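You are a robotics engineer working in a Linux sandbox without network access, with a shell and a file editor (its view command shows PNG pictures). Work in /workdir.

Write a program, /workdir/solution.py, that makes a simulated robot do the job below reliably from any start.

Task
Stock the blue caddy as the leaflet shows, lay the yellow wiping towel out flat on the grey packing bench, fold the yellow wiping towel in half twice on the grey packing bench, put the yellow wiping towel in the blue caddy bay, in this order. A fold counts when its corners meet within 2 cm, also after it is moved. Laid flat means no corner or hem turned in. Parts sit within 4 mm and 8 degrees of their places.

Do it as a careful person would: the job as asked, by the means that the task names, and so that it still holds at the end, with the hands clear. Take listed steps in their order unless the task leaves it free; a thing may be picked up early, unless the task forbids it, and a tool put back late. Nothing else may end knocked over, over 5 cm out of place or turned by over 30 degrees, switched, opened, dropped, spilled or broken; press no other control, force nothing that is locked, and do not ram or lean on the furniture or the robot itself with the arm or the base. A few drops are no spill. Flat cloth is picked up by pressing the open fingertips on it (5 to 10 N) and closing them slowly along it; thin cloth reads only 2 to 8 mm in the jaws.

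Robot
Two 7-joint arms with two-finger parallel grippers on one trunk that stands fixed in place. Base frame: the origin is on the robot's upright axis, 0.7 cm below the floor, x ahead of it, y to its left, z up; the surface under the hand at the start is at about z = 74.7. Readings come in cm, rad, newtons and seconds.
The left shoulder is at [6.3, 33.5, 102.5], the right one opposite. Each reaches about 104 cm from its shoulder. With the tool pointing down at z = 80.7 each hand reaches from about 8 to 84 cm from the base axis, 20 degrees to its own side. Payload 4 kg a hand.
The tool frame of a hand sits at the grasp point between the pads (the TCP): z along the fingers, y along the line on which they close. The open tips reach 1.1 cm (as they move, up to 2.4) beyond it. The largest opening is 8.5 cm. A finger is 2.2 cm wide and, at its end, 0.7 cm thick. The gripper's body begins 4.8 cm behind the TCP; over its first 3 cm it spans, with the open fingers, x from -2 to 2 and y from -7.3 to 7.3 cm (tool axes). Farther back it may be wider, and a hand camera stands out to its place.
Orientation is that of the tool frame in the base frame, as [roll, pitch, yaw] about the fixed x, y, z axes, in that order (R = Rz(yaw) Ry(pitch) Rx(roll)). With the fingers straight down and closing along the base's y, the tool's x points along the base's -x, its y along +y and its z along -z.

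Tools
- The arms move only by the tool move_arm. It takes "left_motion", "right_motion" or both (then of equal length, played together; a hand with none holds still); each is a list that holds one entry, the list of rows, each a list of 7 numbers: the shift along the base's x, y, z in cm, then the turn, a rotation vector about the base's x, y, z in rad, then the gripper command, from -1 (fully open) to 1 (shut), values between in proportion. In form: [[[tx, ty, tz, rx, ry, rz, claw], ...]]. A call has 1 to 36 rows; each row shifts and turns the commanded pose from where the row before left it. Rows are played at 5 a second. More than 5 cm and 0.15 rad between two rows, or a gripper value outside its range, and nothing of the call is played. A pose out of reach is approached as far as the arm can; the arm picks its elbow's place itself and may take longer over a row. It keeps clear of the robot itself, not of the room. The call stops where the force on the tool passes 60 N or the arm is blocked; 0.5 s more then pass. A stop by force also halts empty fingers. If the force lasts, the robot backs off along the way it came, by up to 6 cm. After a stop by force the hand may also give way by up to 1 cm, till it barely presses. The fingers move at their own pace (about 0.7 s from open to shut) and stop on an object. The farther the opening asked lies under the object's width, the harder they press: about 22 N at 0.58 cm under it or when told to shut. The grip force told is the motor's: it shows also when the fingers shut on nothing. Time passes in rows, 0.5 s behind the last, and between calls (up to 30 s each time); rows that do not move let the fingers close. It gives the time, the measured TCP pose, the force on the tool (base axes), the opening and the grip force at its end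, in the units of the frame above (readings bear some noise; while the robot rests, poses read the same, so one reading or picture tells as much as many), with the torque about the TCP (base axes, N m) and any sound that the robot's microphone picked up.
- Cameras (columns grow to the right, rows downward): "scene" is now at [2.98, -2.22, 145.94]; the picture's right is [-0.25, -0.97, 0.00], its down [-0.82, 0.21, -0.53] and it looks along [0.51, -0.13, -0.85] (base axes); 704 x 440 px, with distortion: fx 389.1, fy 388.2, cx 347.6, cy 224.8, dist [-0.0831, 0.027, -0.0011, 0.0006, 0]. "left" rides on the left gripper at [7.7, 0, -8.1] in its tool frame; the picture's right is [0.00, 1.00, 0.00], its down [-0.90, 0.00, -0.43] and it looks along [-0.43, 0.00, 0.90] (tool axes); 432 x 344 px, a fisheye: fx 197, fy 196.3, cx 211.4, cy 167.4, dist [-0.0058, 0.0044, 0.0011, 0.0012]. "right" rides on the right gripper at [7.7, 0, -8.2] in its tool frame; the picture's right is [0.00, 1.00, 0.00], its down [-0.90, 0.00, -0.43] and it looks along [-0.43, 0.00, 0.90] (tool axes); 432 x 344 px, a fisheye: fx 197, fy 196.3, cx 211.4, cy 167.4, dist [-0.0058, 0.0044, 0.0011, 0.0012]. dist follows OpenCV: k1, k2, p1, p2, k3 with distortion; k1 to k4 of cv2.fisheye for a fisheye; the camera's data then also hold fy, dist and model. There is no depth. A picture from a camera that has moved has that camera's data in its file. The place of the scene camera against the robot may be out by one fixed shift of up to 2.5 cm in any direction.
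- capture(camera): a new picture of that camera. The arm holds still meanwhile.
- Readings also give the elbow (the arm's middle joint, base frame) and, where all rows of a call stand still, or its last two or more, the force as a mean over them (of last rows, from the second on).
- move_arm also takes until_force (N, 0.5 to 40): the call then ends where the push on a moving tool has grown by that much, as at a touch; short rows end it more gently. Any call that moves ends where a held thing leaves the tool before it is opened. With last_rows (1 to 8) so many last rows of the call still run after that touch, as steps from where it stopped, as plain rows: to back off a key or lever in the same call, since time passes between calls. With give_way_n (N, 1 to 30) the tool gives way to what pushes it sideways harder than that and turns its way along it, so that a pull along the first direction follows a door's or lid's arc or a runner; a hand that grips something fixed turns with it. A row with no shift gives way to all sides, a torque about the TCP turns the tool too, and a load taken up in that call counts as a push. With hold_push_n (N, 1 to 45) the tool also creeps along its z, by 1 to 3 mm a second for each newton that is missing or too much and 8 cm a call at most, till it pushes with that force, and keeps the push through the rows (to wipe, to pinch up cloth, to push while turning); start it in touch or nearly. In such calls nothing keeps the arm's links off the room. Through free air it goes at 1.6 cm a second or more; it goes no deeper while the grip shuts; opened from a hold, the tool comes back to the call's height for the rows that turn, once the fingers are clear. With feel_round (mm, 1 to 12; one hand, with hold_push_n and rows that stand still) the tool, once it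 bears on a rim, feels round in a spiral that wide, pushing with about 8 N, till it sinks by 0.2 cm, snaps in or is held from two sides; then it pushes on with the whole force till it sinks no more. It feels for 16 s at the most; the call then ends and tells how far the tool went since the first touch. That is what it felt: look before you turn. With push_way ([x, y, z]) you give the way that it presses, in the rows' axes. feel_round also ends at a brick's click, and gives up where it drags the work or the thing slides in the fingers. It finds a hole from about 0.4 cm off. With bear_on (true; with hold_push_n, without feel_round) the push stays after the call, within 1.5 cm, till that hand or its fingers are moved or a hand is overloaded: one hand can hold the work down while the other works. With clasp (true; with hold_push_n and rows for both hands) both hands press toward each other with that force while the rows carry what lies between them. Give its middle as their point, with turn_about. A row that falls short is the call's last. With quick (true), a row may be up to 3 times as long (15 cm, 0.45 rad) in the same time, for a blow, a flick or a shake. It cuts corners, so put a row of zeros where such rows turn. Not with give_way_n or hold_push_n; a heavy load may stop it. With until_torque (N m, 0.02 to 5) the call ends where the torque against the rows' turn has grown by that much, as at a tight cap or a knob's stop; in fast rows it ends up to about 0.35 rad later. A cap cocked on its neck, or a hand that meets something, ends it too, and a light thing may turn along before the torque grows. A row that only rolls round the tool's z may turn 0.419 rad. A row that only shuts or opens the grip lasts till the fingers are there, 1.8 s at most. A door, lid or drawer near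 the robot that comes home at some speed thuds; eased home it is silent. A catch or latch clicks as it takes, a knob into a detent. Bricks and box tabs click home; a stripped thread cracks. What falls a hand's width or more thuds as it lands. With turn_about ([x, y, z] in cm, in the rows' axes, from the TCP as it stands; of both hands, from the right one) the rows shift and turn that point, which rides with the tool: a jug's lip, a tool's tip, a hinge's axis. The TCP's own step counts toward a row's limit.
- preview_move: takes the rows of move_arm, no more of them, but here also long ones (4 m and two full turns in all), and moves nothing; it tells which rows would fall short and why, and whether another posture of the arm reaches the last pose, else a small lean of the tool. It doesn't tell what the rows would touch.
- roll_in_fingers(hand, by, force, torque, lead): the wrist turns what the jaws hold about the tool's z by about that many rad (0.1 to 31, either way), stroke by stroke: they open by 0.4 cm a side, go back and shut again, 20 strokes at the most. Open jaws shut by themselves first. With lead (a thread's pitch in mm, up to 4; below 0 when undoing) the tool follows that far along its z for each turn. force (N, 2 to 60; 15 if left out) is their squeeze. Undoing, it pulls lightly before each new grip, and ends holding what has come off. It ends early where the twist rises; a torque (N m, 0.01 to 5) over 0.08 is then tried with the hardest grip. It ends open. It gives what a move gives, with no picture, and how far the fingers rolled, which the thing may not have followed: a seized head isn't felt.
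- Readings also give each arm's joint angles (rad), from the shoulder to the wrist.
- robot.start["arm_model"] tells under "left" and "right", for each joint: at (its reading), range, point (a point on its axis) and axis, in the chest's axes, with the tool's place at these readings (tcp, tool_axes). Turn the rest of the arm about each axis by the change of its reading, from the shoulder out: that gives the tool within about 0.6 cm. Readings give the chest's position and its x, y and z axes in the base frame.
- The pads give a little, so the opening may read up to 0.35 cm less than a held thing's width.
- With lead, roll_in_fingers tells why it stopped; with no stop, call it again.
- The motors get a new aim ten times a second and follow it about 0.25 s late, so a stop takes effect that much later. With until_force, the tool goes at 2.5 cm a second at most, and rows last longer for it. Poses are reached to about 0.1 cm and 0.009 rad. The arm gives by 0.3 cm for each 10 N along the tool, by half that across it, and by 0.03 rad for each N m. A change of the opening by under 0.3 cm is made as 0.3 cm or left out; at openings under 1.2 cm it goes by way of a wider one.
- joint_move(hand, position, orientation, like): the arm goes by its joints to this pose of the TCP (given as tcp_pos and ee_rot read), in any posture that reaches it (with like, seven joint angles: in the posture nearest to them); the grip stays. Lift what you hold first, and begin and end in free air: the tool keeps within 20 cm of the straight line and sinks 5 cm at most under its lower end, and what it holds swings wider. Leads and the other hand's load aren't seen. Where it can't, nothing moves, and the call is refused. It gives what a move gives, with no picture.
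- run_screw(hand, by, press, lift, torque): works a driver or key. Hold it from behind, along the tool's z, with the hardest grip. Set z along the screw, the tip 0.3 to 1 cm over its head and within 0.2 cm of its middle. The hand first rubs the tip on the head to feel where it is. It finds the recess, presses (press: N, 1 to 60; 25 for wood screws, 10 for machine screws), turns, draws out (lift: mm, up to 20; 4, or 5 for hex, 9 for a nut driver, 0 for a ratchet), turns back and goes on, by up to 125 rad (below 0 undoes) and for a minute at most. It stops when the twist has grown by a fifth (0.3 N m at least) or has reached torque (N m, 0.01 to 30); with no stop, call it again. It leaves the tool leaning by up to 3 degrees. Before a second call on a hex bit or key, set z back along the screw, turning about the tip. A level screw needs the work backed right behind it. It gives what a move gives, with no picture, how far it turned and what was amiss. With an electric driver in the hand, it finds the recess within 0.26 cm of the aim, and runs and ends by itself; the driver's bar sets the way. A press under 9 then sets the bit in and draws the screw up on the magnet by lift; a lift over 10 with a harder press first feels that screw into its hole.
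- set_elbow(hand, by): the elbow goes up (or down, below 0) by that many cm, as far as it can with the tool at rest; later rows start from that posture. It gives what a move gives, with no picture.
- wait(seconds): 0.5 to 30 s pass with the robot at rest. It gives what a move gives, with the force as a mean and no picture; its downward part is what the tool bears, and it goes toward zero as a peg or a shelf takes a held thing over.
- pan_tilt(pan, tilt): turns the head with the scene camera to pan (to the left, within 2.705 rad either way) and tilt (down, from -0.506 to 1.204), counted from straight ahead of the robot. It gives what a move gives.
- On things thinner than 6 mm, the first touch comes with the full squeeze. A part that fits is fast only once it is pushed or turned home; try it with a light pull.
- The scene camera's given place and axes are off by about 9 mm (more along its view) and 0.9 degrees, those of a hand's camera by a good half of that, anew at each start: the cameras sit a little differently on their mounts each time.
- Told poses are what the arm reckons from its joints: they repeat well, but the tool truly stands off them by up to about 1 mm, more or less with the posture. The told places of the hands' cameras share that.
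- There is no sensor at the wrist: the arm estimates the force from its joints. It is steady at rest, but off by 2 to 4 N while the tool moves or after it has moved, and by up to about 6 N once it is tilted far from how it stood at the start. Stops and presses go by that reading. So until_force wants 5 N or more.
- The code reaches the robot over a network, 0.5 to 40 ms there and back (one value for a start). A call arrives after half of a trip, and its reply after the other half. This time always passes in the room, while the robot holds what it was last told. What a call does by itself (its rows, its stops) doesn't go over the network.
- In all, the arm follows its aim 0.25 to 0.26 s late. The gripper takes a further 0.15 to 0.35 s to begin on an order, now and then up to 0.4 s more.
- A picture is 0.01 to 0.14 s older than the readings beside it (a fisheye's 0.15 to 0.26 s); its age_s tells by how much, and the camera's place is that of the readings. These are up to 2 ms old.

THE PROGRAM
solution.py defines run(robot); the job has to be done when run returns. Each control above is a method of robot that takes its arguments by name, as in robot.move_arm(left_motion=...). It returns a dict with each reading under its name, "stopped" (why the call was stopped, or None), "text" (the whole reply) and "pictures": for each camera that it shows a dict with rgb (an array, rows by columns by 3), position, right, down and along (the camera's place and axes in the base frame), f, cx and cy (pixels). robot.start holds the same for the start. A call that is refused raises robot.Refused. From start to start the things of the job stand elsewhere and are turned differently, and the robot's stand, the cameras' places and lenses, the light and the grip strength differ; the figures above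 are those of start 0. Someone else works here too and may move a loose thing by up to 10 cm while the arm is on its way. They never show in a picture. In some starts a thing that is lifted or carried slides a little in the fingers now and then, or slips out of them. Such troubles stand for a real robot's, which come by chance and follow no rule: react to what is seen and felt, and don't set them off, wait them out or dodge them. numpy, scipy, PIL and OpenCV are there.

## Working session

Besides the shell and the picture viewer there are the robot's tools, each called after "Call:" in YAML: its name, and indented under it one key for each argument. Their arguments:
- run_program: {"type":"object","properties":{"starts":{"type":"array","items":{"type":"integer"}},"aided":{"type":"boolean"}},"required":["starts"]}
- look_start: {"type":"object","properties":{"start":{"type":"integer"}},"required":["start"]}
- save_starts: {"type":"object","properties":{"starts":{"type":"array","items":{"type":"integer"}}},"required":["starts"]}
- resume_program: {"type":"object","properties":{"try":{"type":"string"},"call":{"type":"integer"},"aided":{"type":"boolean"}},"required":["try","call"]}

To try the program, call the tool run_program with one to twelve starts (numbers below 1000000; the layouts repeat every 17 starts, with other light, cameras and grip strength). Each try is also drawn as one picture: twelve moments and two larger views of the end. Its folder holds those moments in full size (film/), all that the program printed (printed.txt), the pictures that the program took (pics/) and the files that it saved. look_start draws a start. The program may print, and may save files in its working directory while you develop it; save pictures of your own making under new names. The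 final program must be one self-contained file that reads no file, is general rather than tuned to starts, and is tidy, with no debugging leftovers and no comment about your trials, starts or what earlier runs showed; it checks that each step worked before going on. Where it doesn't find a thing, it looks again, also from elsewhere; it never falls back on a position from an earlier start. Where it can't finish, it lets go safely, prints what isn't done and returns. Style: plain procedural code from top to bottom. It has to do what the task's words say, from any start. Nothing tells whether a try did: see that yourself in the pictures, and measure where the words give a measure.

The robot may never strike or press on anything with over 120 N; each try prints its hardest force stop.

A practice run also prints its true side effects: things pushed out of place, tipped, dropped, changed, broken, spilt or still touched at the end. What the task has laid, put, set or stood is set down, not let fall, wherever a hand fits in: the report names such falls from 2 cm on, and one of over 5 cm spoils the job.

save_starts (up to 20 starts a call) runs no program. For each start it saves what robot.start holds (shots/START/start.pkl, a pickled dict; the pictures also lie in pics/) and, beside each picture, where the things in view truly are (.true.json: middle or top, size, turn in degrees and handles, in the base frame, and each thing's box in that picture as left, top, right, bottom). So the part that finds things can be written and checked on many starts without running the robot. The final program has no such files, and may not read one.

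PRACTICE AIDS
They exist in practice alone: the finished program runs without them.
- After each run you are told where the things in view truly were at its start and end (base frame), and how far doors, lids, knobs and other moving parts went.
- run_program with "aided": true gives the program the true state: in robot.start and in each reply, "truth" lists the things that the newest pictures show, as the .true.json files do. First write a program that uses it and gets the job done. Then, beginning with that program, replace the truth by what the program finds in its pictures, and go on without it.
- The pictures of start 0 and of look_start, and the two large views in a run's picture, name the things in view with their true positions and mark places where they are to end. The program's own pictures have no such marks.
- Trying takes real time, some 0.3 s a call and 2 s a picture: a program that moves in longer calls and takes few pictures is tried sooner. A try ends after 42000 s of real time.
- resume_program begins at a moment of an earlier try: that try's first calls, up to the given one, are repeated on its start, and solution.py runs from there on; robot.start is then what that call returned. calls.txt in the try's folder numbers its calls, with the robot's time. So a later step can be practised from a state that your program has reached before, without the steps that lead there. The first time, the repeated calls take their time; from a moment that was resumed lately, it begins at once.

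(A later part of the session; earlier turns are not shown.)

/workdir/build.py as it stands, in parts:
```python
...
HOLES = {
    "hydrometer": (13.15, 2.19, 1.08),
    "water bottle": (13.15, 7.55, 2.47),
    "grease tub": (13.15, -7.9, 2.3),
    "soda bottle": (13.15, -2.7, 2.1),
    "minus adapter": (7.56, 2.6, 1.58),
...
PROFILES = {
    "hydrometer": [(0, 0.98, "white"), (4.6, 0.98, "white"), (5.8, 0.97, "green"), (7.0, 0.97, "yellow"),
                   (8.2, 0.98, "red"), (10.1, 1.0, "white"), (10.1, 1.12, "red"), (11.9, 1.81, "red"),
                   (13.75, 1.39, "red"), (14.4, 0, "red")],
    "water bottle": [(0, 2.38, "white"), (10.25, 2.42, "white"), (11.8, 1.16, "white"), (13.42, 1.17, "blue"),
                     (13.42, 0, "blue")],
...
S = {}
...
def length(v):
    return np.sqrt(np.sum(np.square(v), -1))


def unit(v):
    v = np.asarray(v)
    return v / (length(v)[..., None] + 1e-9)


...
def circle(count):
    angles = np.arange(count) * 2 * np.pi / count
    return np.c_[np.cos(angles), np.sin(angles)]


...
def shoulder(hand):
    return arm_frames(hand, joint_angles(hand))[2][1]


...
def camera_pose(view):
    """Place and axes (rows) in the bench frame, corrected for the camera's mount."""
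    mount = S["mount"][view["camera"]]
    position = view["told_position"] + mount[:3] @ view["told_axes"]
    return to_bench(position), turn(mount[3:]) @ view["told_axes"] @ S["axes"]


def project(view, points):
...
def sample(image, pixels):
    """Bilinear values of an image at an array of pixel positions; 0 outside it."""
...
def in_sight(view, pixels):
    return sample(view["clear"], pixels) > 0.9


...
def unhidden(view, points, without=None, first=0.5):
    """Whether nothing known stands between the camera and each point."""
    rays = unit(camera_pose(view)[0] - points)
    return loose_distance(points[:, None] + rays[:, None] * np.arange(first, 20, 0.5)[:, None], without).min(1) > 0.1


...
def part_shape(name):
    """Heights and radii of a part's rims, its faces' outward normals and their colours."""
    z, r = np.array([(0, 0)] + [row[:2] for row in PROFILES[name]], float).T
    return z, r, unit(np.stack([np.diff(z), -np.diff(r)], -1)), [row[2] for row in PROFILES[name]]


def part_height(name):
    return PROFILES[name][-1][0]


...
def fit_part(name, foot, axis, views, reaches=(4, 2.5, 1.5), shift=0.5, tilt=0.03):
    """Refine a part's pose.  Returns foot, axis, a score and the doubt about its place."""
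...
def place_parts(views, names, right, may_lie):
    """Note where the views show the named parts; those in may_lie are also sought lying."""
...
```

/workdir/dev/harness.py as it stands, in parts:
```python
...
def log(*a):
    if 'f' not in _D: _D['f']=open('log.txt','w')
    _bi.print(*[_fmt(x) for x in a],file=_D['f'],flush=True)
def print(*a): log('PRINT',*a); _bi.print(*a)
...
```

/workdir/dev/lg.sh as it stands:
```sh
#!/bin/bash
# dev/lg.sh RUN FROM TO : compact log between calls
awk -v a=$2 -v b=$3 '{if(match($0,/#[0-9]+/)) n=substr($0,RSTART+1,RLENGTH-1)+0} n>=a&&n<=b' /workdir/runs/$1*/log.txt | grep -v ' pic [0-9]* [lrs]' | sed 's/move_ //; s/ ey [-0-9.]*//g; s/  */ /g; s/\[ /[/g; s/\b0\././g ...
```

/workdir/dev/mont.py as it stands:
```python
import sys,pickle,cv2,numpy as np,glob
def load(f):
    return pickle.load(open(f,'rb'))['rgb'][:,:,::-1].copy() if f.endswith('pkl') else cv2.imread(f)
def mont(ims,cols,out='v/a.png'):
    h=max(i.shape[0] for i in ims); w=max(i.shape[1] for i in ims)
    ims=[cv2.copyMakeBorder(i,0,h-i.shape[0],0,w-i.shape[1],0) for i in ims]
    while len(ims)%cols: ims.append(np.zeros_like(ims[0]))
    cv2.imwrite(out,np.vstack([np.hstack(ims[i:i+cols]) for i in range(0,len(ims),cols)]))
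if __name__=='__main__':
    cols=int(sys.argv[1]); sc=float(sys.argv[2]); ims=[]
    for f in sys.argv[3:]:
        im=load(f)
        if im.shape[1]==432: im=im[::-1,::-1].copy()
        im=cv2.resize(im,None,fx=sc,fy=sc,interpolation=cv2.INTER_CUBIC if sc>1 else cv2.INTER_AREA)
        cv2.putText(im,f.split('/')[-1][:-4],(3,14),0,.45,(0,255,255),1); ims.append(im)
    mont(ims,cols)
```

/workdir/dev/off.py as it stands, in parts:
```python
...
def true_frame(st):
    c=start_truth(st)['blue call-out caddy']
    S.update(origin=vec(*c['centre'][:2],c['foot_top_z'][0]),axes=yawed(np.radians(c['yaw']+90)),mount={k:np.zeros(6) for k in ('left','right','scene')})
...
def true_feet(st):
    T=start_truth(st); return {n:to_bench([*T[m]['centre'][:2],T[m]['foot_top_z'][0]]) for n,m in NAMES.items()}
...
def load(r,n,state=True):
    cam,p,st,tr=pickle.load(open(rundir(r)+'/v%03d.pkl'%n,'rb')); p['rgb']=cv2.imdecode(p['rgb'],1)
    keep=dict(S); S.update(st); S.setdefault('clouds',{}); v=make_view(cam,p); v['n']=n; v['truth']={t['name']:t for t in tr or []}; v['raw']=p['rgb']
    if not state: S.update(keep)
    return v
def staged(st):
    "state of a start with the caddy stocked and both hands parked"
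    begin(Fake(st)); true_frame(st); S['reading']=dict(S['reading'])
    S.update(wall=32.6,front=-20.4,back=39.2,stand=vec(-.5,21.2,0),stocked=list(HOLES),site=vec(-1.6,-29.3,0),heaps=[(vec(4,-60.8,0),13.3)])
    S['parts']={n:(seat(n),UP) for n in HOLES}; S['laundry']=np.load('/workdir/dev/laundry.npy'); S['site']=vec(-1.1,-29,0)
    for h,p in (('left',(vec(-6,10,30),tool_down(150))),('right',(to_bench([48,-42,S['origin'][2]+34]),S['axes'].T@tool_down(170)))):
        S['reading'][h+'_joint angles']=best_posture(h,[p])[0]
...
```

View /workdir/start0/pics/000_scene.png

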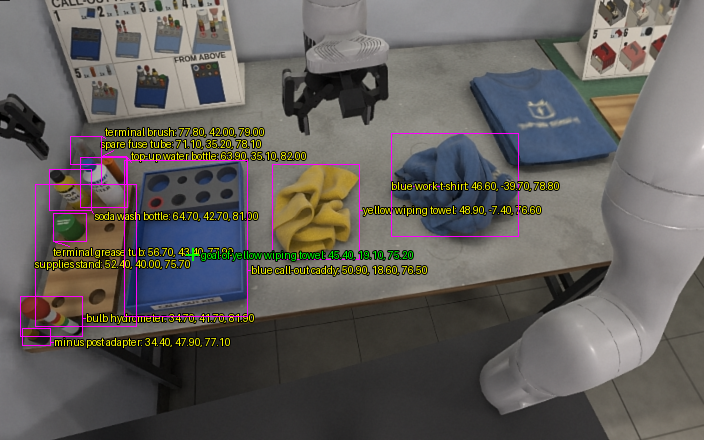

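```bash
cd /workdir && dev/lg.sh 058_start100 97 106; echo; dev/lg.sh 058_start103 98 104; echo; dev/lg.sh 058_start101 195 200; echo; dev/lg.sh 011_start11 166 172; ls -d runs/0[01]* | sed 's/_start.*//' | uniq -c | tr '\n' ' '
```

```text
#98 t156 l [3.26 25.02 9.28] R(45,24,0) F [-1 0 0] w 6.01 q3 .67 
#99 t158 l [3.12 25.02 6.48] R(45,24,0) F [-1 -1 1] w 6.01 q3 .59 U9}
#100 t159 l [3.2 25. 6.52] R(45,24,0) F [-1 0 1] w 6.01 q3 .59 
#101 t161 l [3.29 25.01 6.65] R(45,24,-0) F [-1 0 2] w 4.52 q3 .58 
#102 t162 l [3.32 25.05 8.62] R(45,24,-0) F [-1 0 -1] w 4.52 q3 .60 
= pick_up grease tub -> None [.2s]
#103 t164 l [3.49 23.5 23.56] R(45,24,-0) F [-1 -1 0] w 3.35 q3 .76 
!! NOTE 103 heard: thud | stopped in row 9 (left hand): the held thing left the tool
!! TROUBLE in transfer the fingers lost their hold
PRINT grease tub: the fingers lost their hold; looking again
#104 t167 l [-6.29 -.31 22.72] R(45,24,-0) F [1 0 1] w .00 q3 .89 
= caddy True [-.05 .01 -. ]
HOLD greas True dfoot [1.38 1.25 .36] dax [-.2 -.19] s .00 T [14.23 30.76 -16.94] 89 w .00 pic 39

#98 t160 l [19.99 22.43 5.92] R(-165,-16,-0) F [0 1 -1] w 5.99 q3 .91 
#99 t161 l [19.94 22.34 5.85] R(-165,-16,0) F [2 1 -1] w 5.99 q3 .91 
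#100 t163 l [19.93 22.34 5.86] R(-165,-16,0) F [2 1 -1] w 4.48 q3 .91 
#101 t165 l [19.98 22.33 7.83] R(-165,-16,0) F [2 0 -2] w 4.48 q3 .91 
= pick_up grease tub -> None [.2s]
#102 t166 l [19.86 22.41 21.78] R(-165,-16,-0) F [1 0 -2] w 1.00 q3 1.00 
!! NOTE 102 stopped in row 7 (left hand): the held thing left the tool
!! TROUBLE in transfer the fingers lost their hold
PRINT grease tub: the fingers lost their hold; looking again
#103 t167 l [19.9 22.44 22.58] R(-165,-16,-0) F [1 0 -1] w .00 q3 1.00 
#104 t171 l [-6.35 -.17 22.4 ] R(-165,-16,0) F [1 -1 -1] w .00 q3 1.32 

#195 t297 l [-18.43 17.11 6.75] R(-180,8,0) F [0 -4 0] w 4.16 q3 1.40 U9}
#196 t298 l [-18.42 17.11 6.76] R(-180,8,-0) F [0 -2 0] w 4.16 q3 1.40 
#197 t300 l [-18.42 17.11 6.76] R(-180,8,-0) F [0 -2 0] w 2.64 q3 1.40 
#198 t301 l [-18.4 17.12 8.82] R(-180,8,-0) F [1 -2 0] w 2.64 q3 1.46 
= pick_up fuse tube -> None [.2s]
#199 t304 l [-4.59 3.97 12.22] R(-180,8,-0) F [0 -2 1] w .00 q3 1.43 
!! NOTE 199 stopped in row 13 (left hand): the held thing left the tool
!! TROUBLE in transfer the fingers lost their hold
PRINT fuse tube: the fingers lost their hold; looking again
#200 t305 l [-4.6 3.95 12.21] R(-180,8,-0) F [0 -2 0] w 1.00 q3 1.43 

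#166 t256 l [-12.29 24.28 8.93] R(-105,-24,-0) F [1 0 -1] w 3.29 q3 -.56 
#167 t258 l [-12.26 24.35 6.41] R(-105,-24,0) F [1 0 -1] w 3.29 q3 -.50 U9}
#168 t259 l [-12.23 24.33 6.42] R(-105,-24,0) F [1 0 -1] w 3.29 q3 -.50 
#169 t260 l [-12.22 24.33 6.42] R(-105,-24,0) F [1 0 -1] w 1.77 q3 -.50 
#170 t262 l [-12.21 24.28 8.39] R(-105,-24,0) F [1 0 -2] w 1.77 q3 -.53 
= pick_up plus adapter -> None [.2s]
#171 t263 l [-7.82 20.46 13.86] R(-115,-24,-1) F [-2 -1 -2] w .00 q3 -.68 
!! NOTE 171 stopped in row 6 (left hand): the held thing left the tool
!! TROUBLE in transfer a move was stopped: stopped in row 6 (left hand): the held thing left the tool
PRINT plus adapter: a move was stopped: stopped in row 6 (left hand): the held thing left the tool
#172 t264 l [-7.81 20.45 13.82] R(-115,-24,-0) F [-1 0 -2] w .99 q3 -.68 
      1 runs/002       1 runs/003       1 runs/004       1 runs/005       1 runs/006       4 runs/007       1 runs/008       6 runs/009       4 runs/010       6 runs/011       2 runs/012       2 runs/013       1 runs/014       1 runs/015       1 runs/016       1 runs/017       1 runs/018       1 runs/019 
```

```bash
cd /workdir && cat > dev/e21.py <<'E'
exec(open('/workdir/dev/off.py').read())
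im=np.full((330,900,3),255,'u1'); k=13
P=lambda p:(int((p[0]+24)*k),int((34-p[1])*k))
cv2.rectangle(im,P((-16,28.4)),P((15,14)),(100,150,200),1); cv2.rectangle(im,P((-16.5,11.1)),P((16.5,-11)),(200,0,0),1)
cv2.line(im,P((-20.4,30.65)),P((45,30.65)),0,1); cv2.line(im,P((-20.4,30.65)),P((-20.4,0)),0,1); cv2.line(im,P((-24,32.6)),P((45,32.6)),0,2)
cols=dict(zip(HOLES,[(0,0,255),(255,0,0),(0,160,0),(0,200,200),(0,0,0),(200,0,200),(0,128,255),(128,128,128)]))
import os
n=0
for st in sorted(int(s) for s in os.listdir('shots')):
    try:
        true_frame(st); F=true_feet(st); n+=1
    except Exception as e: continue
    for m,f in F.items(): cv2.circle(im,P(f),int(part_shape(m)[1].max()*k),cols[m],1)
print(n); print(F)
cv2.imwrite('v/a.png',im)
E
rm -f v/a.png; python3 dev/e21.py
```

```text
99
{'hydrometer': array([ 4.13, 26.48,  0.5 ]), 'water bottle': array([11.58, 17.76,  0.5 ]), 'grease tub': array([30.47, 26.42,  0.  ]), 'soda bottle': array([11.54, 25.34,  0.5 ]), 'minus adapter': array([-18.7 ,  22.12,   0.  ]), 'plus adapter': array([-4.48, 17.7 ,  0.5 ]), 'fuse tube': array([24.5 ,  9.79,  0.  ]), 'brush': array([-18.29,  14.99,   0.  ])}
```

View /workdir/v/a.png

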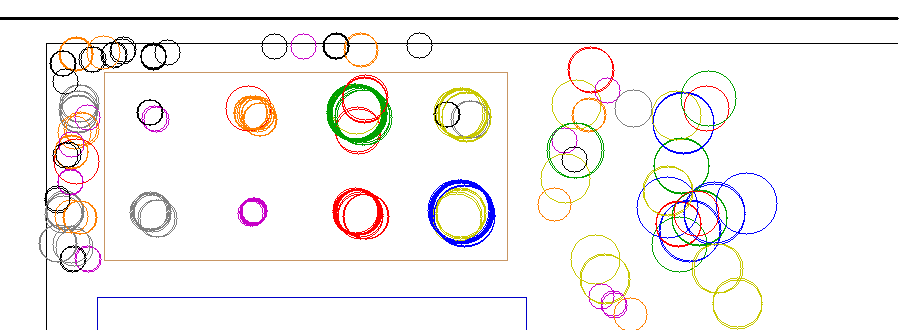

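```bash
cd /workdir && grep -n "move_\|joint\|set_e\|!!\|>>" runs/058_start108/log.txt | tail -32 | sed 's/move_ //; s/  */ /g; s/\[ /[/g; s/\b0\././g' | cut -c1-150; python3 - <<'E'
exec(open('/workdir/dev/off.py').read())
for st in list(range(17))+[35,42,26,95,46,49,30]:
    staged(st); print(st, shoulder('left').round(0), end='; ')
v=load('058_start108',30); print(shoulder('left'), S['arms']['left']['range'].T)
E
```

```text
404:#299 t417 l [-6.24 .18 21.05] R(-210,-16,-0) F [-1 2 -1] w 2.76 q3 .15 ey 5.41 
405:#300 t419 l [-6.23 .18 21.03] R(-210,-16,-0) F [0 2 -1] w 8.51 q3 .15 ey 5.40 
406:>> survey (plus adapter) at call 300
407:#301 t421 l [15.99 3.98 24.01] R(-260,10,0) F [-2 2 -1] w 8.51 q3 .11 ey 1.43 
409:#303 t424 l [-6.04 3.98 23.95] R(90,10,0) F [-1 1 -1] w 8.51 q3 .04 ey 4.05 
411:#305 t426 l [-12. 8.02 23.02] R(-225,-0,-0) F [1 1 -1] w 8.51 q3 .18 ey 5.72 
414:#307 t429 l [-15.35 18.61 21. ] R(-260,-5,-0) F [0 0 -2] w 8.51 q3 .16 ey 7.80 
416:#309 t432 l [-15.43 19.59 21.05] R(-180,-0,0) F [1 1 0] w 8.51 q3 .25 ey 7.03 
418:#311 t434 l [-1.88 19.6 20.97] R(-180,0,0) F [-1 1 -1] w 8.51 q3 .21 ey 8.91 
420:#313 t436 l [11.69 19.62 21.05] R(-180,-10,-0) F [-2 1 0] w 8.51 q3 .17 ey 9.92 
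422:#315 t438 l [25.19 19.62 20.99] R(-180,-25,-0) F [0 1 0] w 8.51 q3 .10 ey 11.28 
424:#317 t440 l [25.18 15.63 20.96] R(-210,-25,0) F [0 2 -1] w 8.51 q3 -.16 ey 16.46 
426:#319 t443 l [7.96 18.59 21.02] R(-260,-5,-0) F [1 0 -2] w 8.51 q3 -.24 ey 15.99 
435:#321 joint t458 l [-6.39 .12 20.98] R(-210,-16,0) F [1 2 0] w 8.51 q3 .73 ey 3.69 
437:#323 t460 l [-6.38 .2 9.02] R(-210,-16,-0) F [0 3 0] w 8.51 q3 .18 ey 3.18 
439:#325 t462 l [-6.36 .19 9.05] R(-210,-16,-0) F [-1 3 0] w 3.31 q3 .18 ey 3.17 
440:#326 t464 l [-6.44 .11 6.4 ] R(-210,-16,0) F [0 2 0] w 3.31 q3 -.21 ey 8.51 {until_force:9}
441:#327 t465 l [-6.32 .16 6.41] R(-210,-16,-0) F [0 1 -2] w 3.31 q3 -.36 ey 10.78 
442:#328 t466 l [-6.51 .18 6.43] R(-210,-16,-0) F [1 1 0] w 3.31 q3 -.35 ey 10.60 
443:#329 t466 l [-6.45 .21 6.39] R(-210,-16,-0) F [0 2 -1] w 3.31 q3 -.39 ey 11.31 
444:#330 t468 l [-6.45 .21 6.39] R(-210,-16,-0) F [0 2 -1] w 1.77 q3 -.39 ey 11.31 
445:#331 t470 l [-6.44 .16 8.4 ] R(-210,-16,-0) F [-1 2 -2] w 1.77 q3 -.71 ey 15.81 
447:#332 t473 l [4.44 6.13 12.43] R(-211,-16,-2) F [0 3 -2] w 1.77 q3 -1.04 ey 25.48 
448:!! NOTE 332 the left upper arm leant on something, up to 85 N | hardest press of base, trunk or arm so far: 83 N | stopped in row 10 (left hand): 
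449:!! TROUBLE in transfer a move was stopped: stopped in row 10 (left hand): the arm was blocked (upper arm on something outside); the commanded pose
451:#333 t475 l [4.55 4.88 16.25] R(-212,-17,-3) F [0 3 -1] w 1.77 q3 -1.17 ey 25.41 
452:!! NOTE 333 the left upper arm leant on something, up to 60 N | hardest press of base, trunk or arm so far: 83 N | stopped in row 4 (left hand): t
453:#334 t477 l [4.79 4.9 15.86] R(-213,-17,-5) F [-2 2 -1] w 1.77 q3 -1.22 ey 26.34 {until_force:6}
454:!! NOTE 334 the left upper arm leant on something, up to 84 N | hardest press of base, trunk or arm so far: 83 N | stopped in row 6 (left hand): t
455:!! TROUBLE in stock_part a move was stopped: stopped in row 6 (left hand): the arm was blocked (upper arm on something outside); the commanded pos
457:#335 t479 l [4.76 3.39 20.53] R(-215,-17,-6) F [0 3 -3] w 1.77 q3 -1.33 ey 25.58 
458:!! NOTE 335 the left upper arm leant on something, up to 66 N | hardest press of base, trunk or arm so far: 83 N | stopped in row 2 (left hand): t
0 [-46.  11.  28.]; 1 [-42.  15.  28.]; 2 [-47.   8.  29.]; 3 [-50.  14.  28.]; 4 [-45.  14.  29.]; 5 [-48.  14.  28.]; 6 [-41.   6.  29.]; 7 [-42.  17.  29.]; 8 [-47.  14.  28.]; 9 [-49.   7.  29.]; 10 [-42.   4.  28.]; 11 [-42.  16.  28.]; 12 [-44.  12.  29.]; 13 [-39.  -2.  29.]; 14 [-35.  13.  29.]; 15 [-55.  16.  28.]; 16 [-44.  13.  28.]; 35 [-52.  15.  28.]; 42 [-37.  14.  29.]; 26 [-39.   7.  28.]; 95 [-56.  -2.  29.]; 46 [-39.   7.  28.]; 49 [-50.  11.  29.]; 30 [nan nan nan]; [-40.74   5.87  29.15] [[-3.05 -2.2  -3.05  0.03 -3.05 -2.04 -3.05]
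 [ 3.05  2.2   3.05  2.53  3.05  2.04  3.05]]
```

```bash
cd /workdir && cat dev/pv2.py; grep -n " pic \|>> survey\|>> stock" runs/058_start100/log.txt | sed -n 38,58p | awk '{printf "%s %s %s; ", $3,$4,$5}'; rm -f v/a.png; python3 dev/pv2.py "grease tub" 058_start100:36,37,41,42,45,46,47,48,49,50 058_start103:42,46,47,48,49,50
```

```text
# python3 dev/pv2.py PART RUN:n ... : crops round a part's true place
exec(open('/workdir/dev/off.py').read())
W=int(os.environ.get('W',300)); ims=[]
for a in sys.argv[1:]:
    if ':' not in a: name=[n for n in HOLES if n.startswith(a)][0]; continue
    r,ns=a.split(':')
    for n in ns.split(','):
        v=load(r,int(n)); t=v['truth'].get(NAMES[name])
        if not t: continue
        m=to_bench(t['centre']); k=W/(v['f']*float(os.environ.get('Z',22))/length(camera_pose(v)[0]-m)); u,w=project(v,m)
        im=cv2.warpAffine(np.ascontiguousarray(v['raw'][:,:,::-1]),np.array([[k,0,W/2-k*u],[0,k,W/2-k*w]]),(W,W),flags=cv2.INTER_CUBIC); cv2.putText(im,r[-3:]+':'+n+' '+str(m.round(1))+' %d'%t['tilt'],(3,14),0,.45,(0,0,255),1); ims.append(im)
mont(ims,min(len(ims),6))
False dfoot [-0.03; 33 left ; 34 scene ; False dfoot [-0.; 35 left ; 36 scene ; grease tub at; 37 left ; 38 left ; 39 left ; 40 scene ; True dfoot [1.38; (grease tub) at; 41 left ; 42 left ; 43 left ; 44 left ; 45 left ; 46 left ; 47 left ; 48 left ; 
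```

View /workdir/v/a.png

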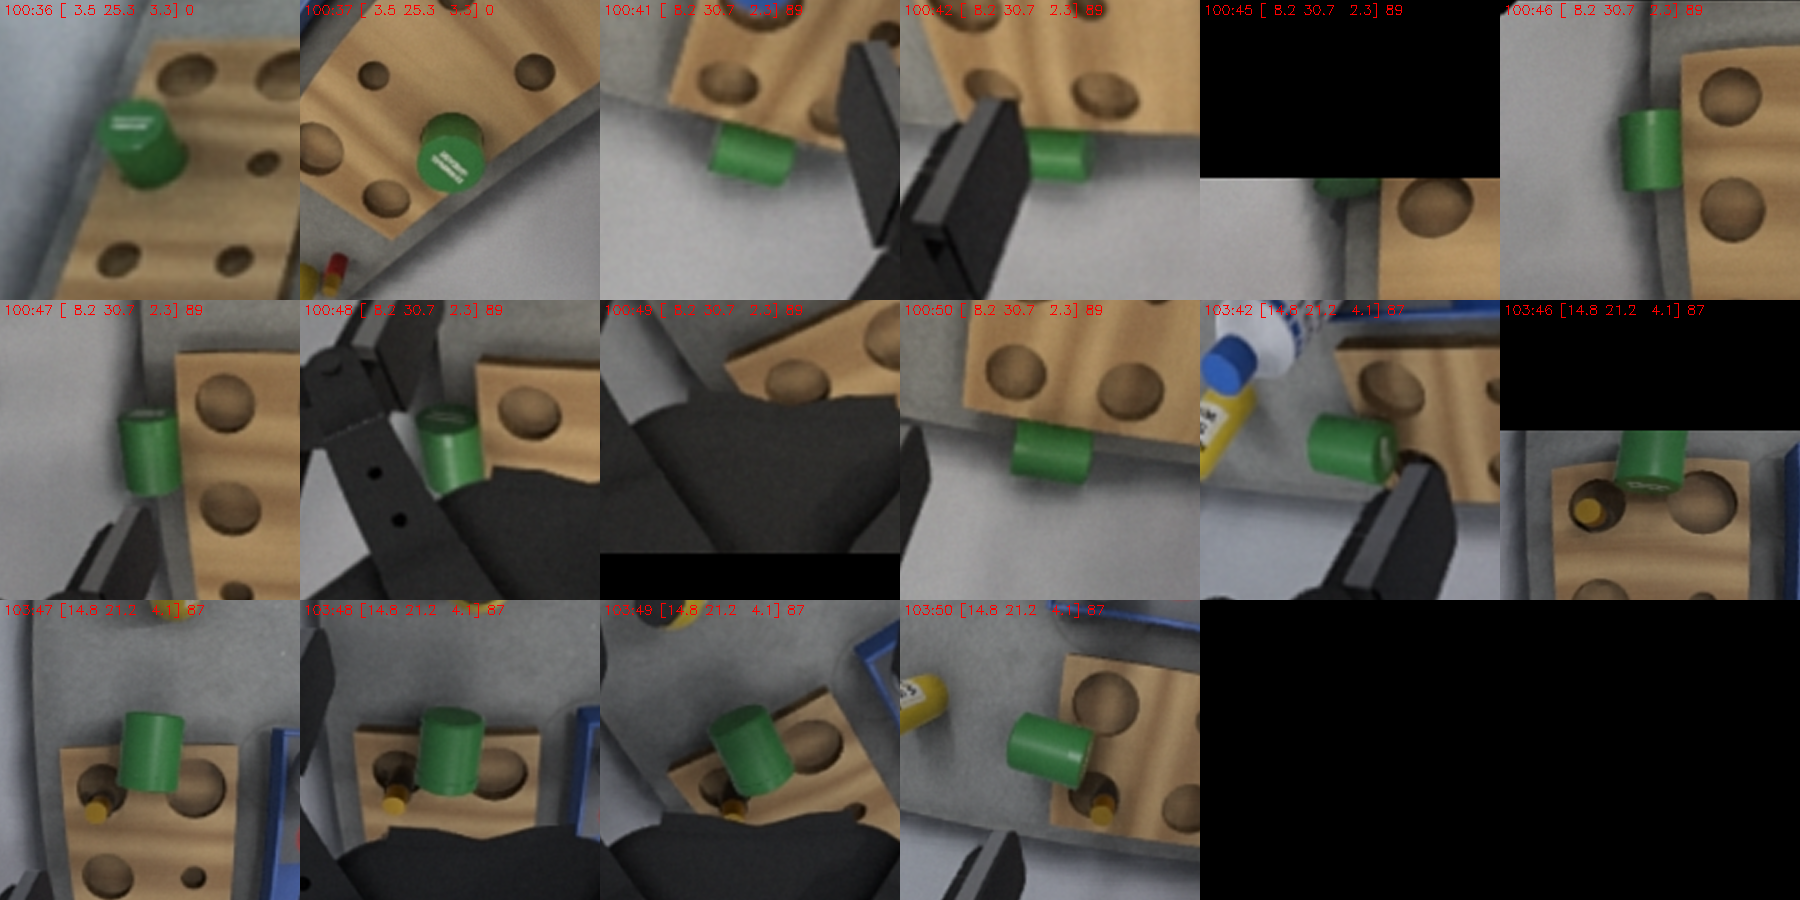

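```bash
cd /workdir && cat > dev/e22.py <<'E'
exec(open('/workdir/dev/off.py').read())
def lettering(name, middle, normal, views):
    disc = np.vstack([r * circle(12) for r in (0.15, 0.35, 0.55)]) @ np.linalg.svd([normal])[2][1:]
    points, contrasts = middle + PROFILES[name][0][1] * disc, []
    for view in views:
        pixels, sight = project(view, points), camera_pose(view)[0] - middle
        if unit(sight) @ normal > 0.35 and np.all(in_sight(view, pixels) & unhidden(view, points, name)):
            rgb = sample(view["rgb"], pixels)
            pale = rgb.min(1) / rgb.max(1)
            contrasts.append((round(float(np.percentile(pale, 85) - np.percentile(pale, 15)),2), round(float(np.percentile(pale, 85)),2)))
    return contrasts
ims=[]
for r in sorted(glob.glob('runs/058*')):
    r=r[5:]; L=open('runs/'+r+'/log.txt').read()
    a=L.index('>> survey'); b=L.index('>> stock_part')
    ns=[int(x) for x in re.findall(r'pic (\d+) left',L[a:b])]
    V=[load(r,n) for n in ns]; load(r,ns[-1]+1)
    for name in ('grease tub','fuse tube'):
        f,ax=S['parts'][name]; print(r[-3:],name[:4],' '.join('%.2f/%.2f'%c for c in lettering(name,f+ax*part_height(name),ax,V)).replace('0.','.'))
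    m=f+ax*part_height(name); v=min([v for v in V if in_sight(v,project(v,m[None]))[0]],key=lambda v:length(camera_pose(v)[0]-m)); W=150; k=W/(v['f']*6/length(camera_pose(v)[0]-m)); u,w=project(v,m)
    ims.append(cv2.warpAffine(np.ascontiguousarray(v['raw'][:,:,::-1]),np.array([[k,0,W/2-k*u],[0,k,W/2-k*w]]),(W,W),flags=cv2.INTER_CUBIC))
mont(ims,6)
for r in ('058_start100','058_start103'):
    V=[load(r,n) for n in range(41,51)]; load(r,51); name='grease tub'; f,ax=S['parts'][name]
    print(r,f,ax,lettering(name,f+ax*5.33,ax,V),lettering(name,f,-ax,V))
E
rm -f v/a.png; python3 dev/e22.py
```

```text
100 grea .28/.84 .26/.83 .30/.84 .23/.86 .34/.86
100 fuse .05/.27 .02/.25 .03/.29 .02/.29
101 grea .25/.83 .29/.82 .24/.82 .33/.86 .28/.86 .36/.88
101 fuse .06/.32 .04/.27 .03/.26 .04/.30 .04/.36 .03/.39 .04/.36
103 grea .31/.83 .30/.85 .28/.83 .31/.86 .31/.85
103 fuse .03/.25 .02/.26 .04/.32 .02/.32 .03/.28
104 grea .29/.84 .28/.80 .31/.83 .26/.81 .31/.85 .27/.85 .34/.87
104 fuse .05/.33 .04/.26 .04/.25 .04/.33 .03/.33 .04/.30
106 grea .22/.82 .29/.83 .23/.82 .30/.83 .20/.84 .30/.83
106 fuse .04/.24 .02/.23 .03/.25 .02/.27 .02/.28 .02/.29
107 grea .22/.85 .22/.82 .28/.84 .26/.83 .31/.85 .21/.84 .31/.85
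107 fuse .04/.30 .03/.26 .02/.26 .03/.29 .02/.35 .02/.38 .02/.34
108 grea .11/.79 .26/.83 .32/.85 .22/.83
108 fuse .02/.24 .05/.27 .02/.38 .03/.39 .01/.29
110 grea .16/.82 .29/.85 .29/.86 .34/.86 .29/.85
110 fuse .04/.27 .03/.27 .03/.27
111 grea .27/.84 .25/.82 .27/.82 .26/.82 .31/.84 .26/.85 .34/.87
111 fuse .04/.26 .05/.25 .05/.23 .04/.27
112 grea .27/.82 .30/.84 .27/.83 .30/.84 .24/.86 .30/.84
112 fuse .03/.22 .03/.23 .04/.24 .03/.26 .03/.31 .02/.33
114 grea .24/.80 .15/.79 .26/.85 .19/.84 .33/.87 .24/.84
114 fuse .04/.23 .05/.26 .06/.28 .02/.26 .03/.29 .03/.28 .03/.24
115 grea .30/.82 .24/.82 .31/.83 .28/.83
115 fuse .03/.24 .03/.23 .05/.25 .03/.26 .03/.28Traceback (most recent call last):
  File "/workdir/dev/e22.py", line 24, in <module>
    V=[load(r,n) for n in range(41,51)]; load(r,51); name='grease tub'; f,ax=S['parts'][name]
                                                                             ~~~~~~~~~~^^^^^^
KeyError: 'grease tub'
```

View /workdir/v/a.png

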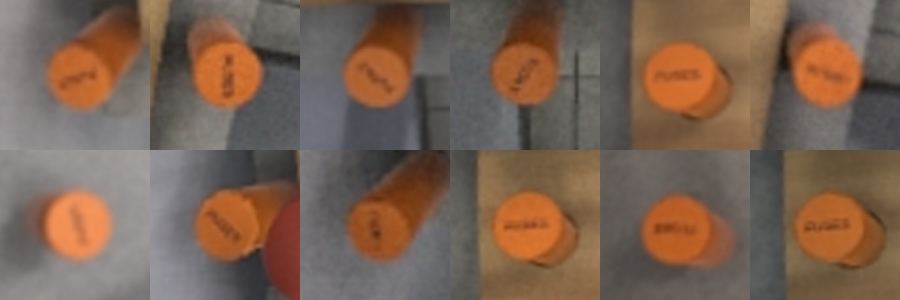

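```bash
cd /workdir && cat > dev/e22.py <<'E'
exec(open('/workdir/dev/off.py').read())
def lettering(name, middle, normal, views):
    disc = np.vstack([r * circle(12) for r in (0.15, 0.35, 0.55)]) @ np.linalg.svd([normal])[2][1:]
    points, contrasts = middle + PROFILES[name][0][1] * disc, []
    for view in views:
        pixels, sight = project(view, points), camera_pose(view)[0] - middle
        if unit(sight) @ normal > 0.35 and np.all(in_sight(view, pixels) & unhidden(view, points, name)):
            contrasts.append(np.log(sample(view["rgb"], pixels).sum(1)).std())
    return ' '.join('%.0f'%(1000*c) for c in contrasts)
for r in sorted(glob.glob('runs/058*')):
    r=r[5:]; L=open('runs/'+r+'/log.txt').read()
    a=L.index('>> survey'); b=L.index('>> stock_part')
    ns=[int(x) for x in re.findall(r'pic (\d+) left',L[a:b])]
    V=[load(r,n) for n in ns]; load(r,ns[-1]+1); out=[]
    for name in ('grease tub','fuse tube','plus adapter'):
        f,ax=S['parts'][name]; out+=[name[:4],lettering(name,f+ax*part_height(name),ax,V)]
    print(r[-3:],*out)
for r in ('058_start100','058_start103'):
    V=[load(r,n) for n in range(41,51)]; name='grease tub'; place_parts(V,[name],-18,[name]); f,ax=S['parts'][name]
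    print(r,f,ax,'top',lettering(name,f+ax*5.33,ax,V),'foot',lettering(name,f,-ax,V), fit_part(name,f,ax,V)[2], fit_part(name,f+ax*5.33,-ax,V)[2])
E
python3 dev/e22.py
```

```text
100 grea 244 236 263 221 261 fuse 54 72 86 47 plus 36 40 27 10 12 16 15
101 grea 230 289 263 309 264 294 fuse 43 80 90 126 85 62 64 plus 22 23 18 36 24 37
103 grea 264 301 278 264 294 fuse 54 82 93 61 55 plus 15 17 12 31 25 17
104 grea 268 268 286 276 315 264 320 fuse 55 89 119 84 92 84 plus 27 26 30 42 22 49 28
106 grea 219 254 241 276 226 259 fuse 80 69 94 82 92 44 plus 16 59 8 16 21 12
107 grea 207 219 244 239 273 230 253 fuse 40 35 55 74 79 48 41 plus 26 23 18 34 33 23 31
108 grea 129 228 251 200 fuse 73 39 65 59 64 plus 23 10 13 33 30 32 13
110 grea 222 308 287 271 282 fuse 56 85 94 plus 16 28 22 20 19 8 23
111 grea 252 252 265 282 301 272 286 fuse 58 68 75 106 plus 28 19 21 30 35 19 41
112 grea 250 258 264 284 258 263 fuse 53 77 83 96 91 48 plus 21 104 13 24 21
114 grea 235 187 269 208 274 250 fuse 84 50 45 94 81 100 84 plus 25 12 13 31 18 29 39
115 grea 267 271 274 274 fuse 89 80 100 97 78 plus 32 17 31 16
058_start100 [ 5.46 30.81  2.2 ] [ 1.   -0.01 -0.01] top 129 foot 70 0.5344329929325136 0.5121574261013763
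058_start103 [17.37 20.78  3.76] [-0.99  0.13  0.05] top 204 257 foot  0.5470882549005972 0.5266158193006577
```

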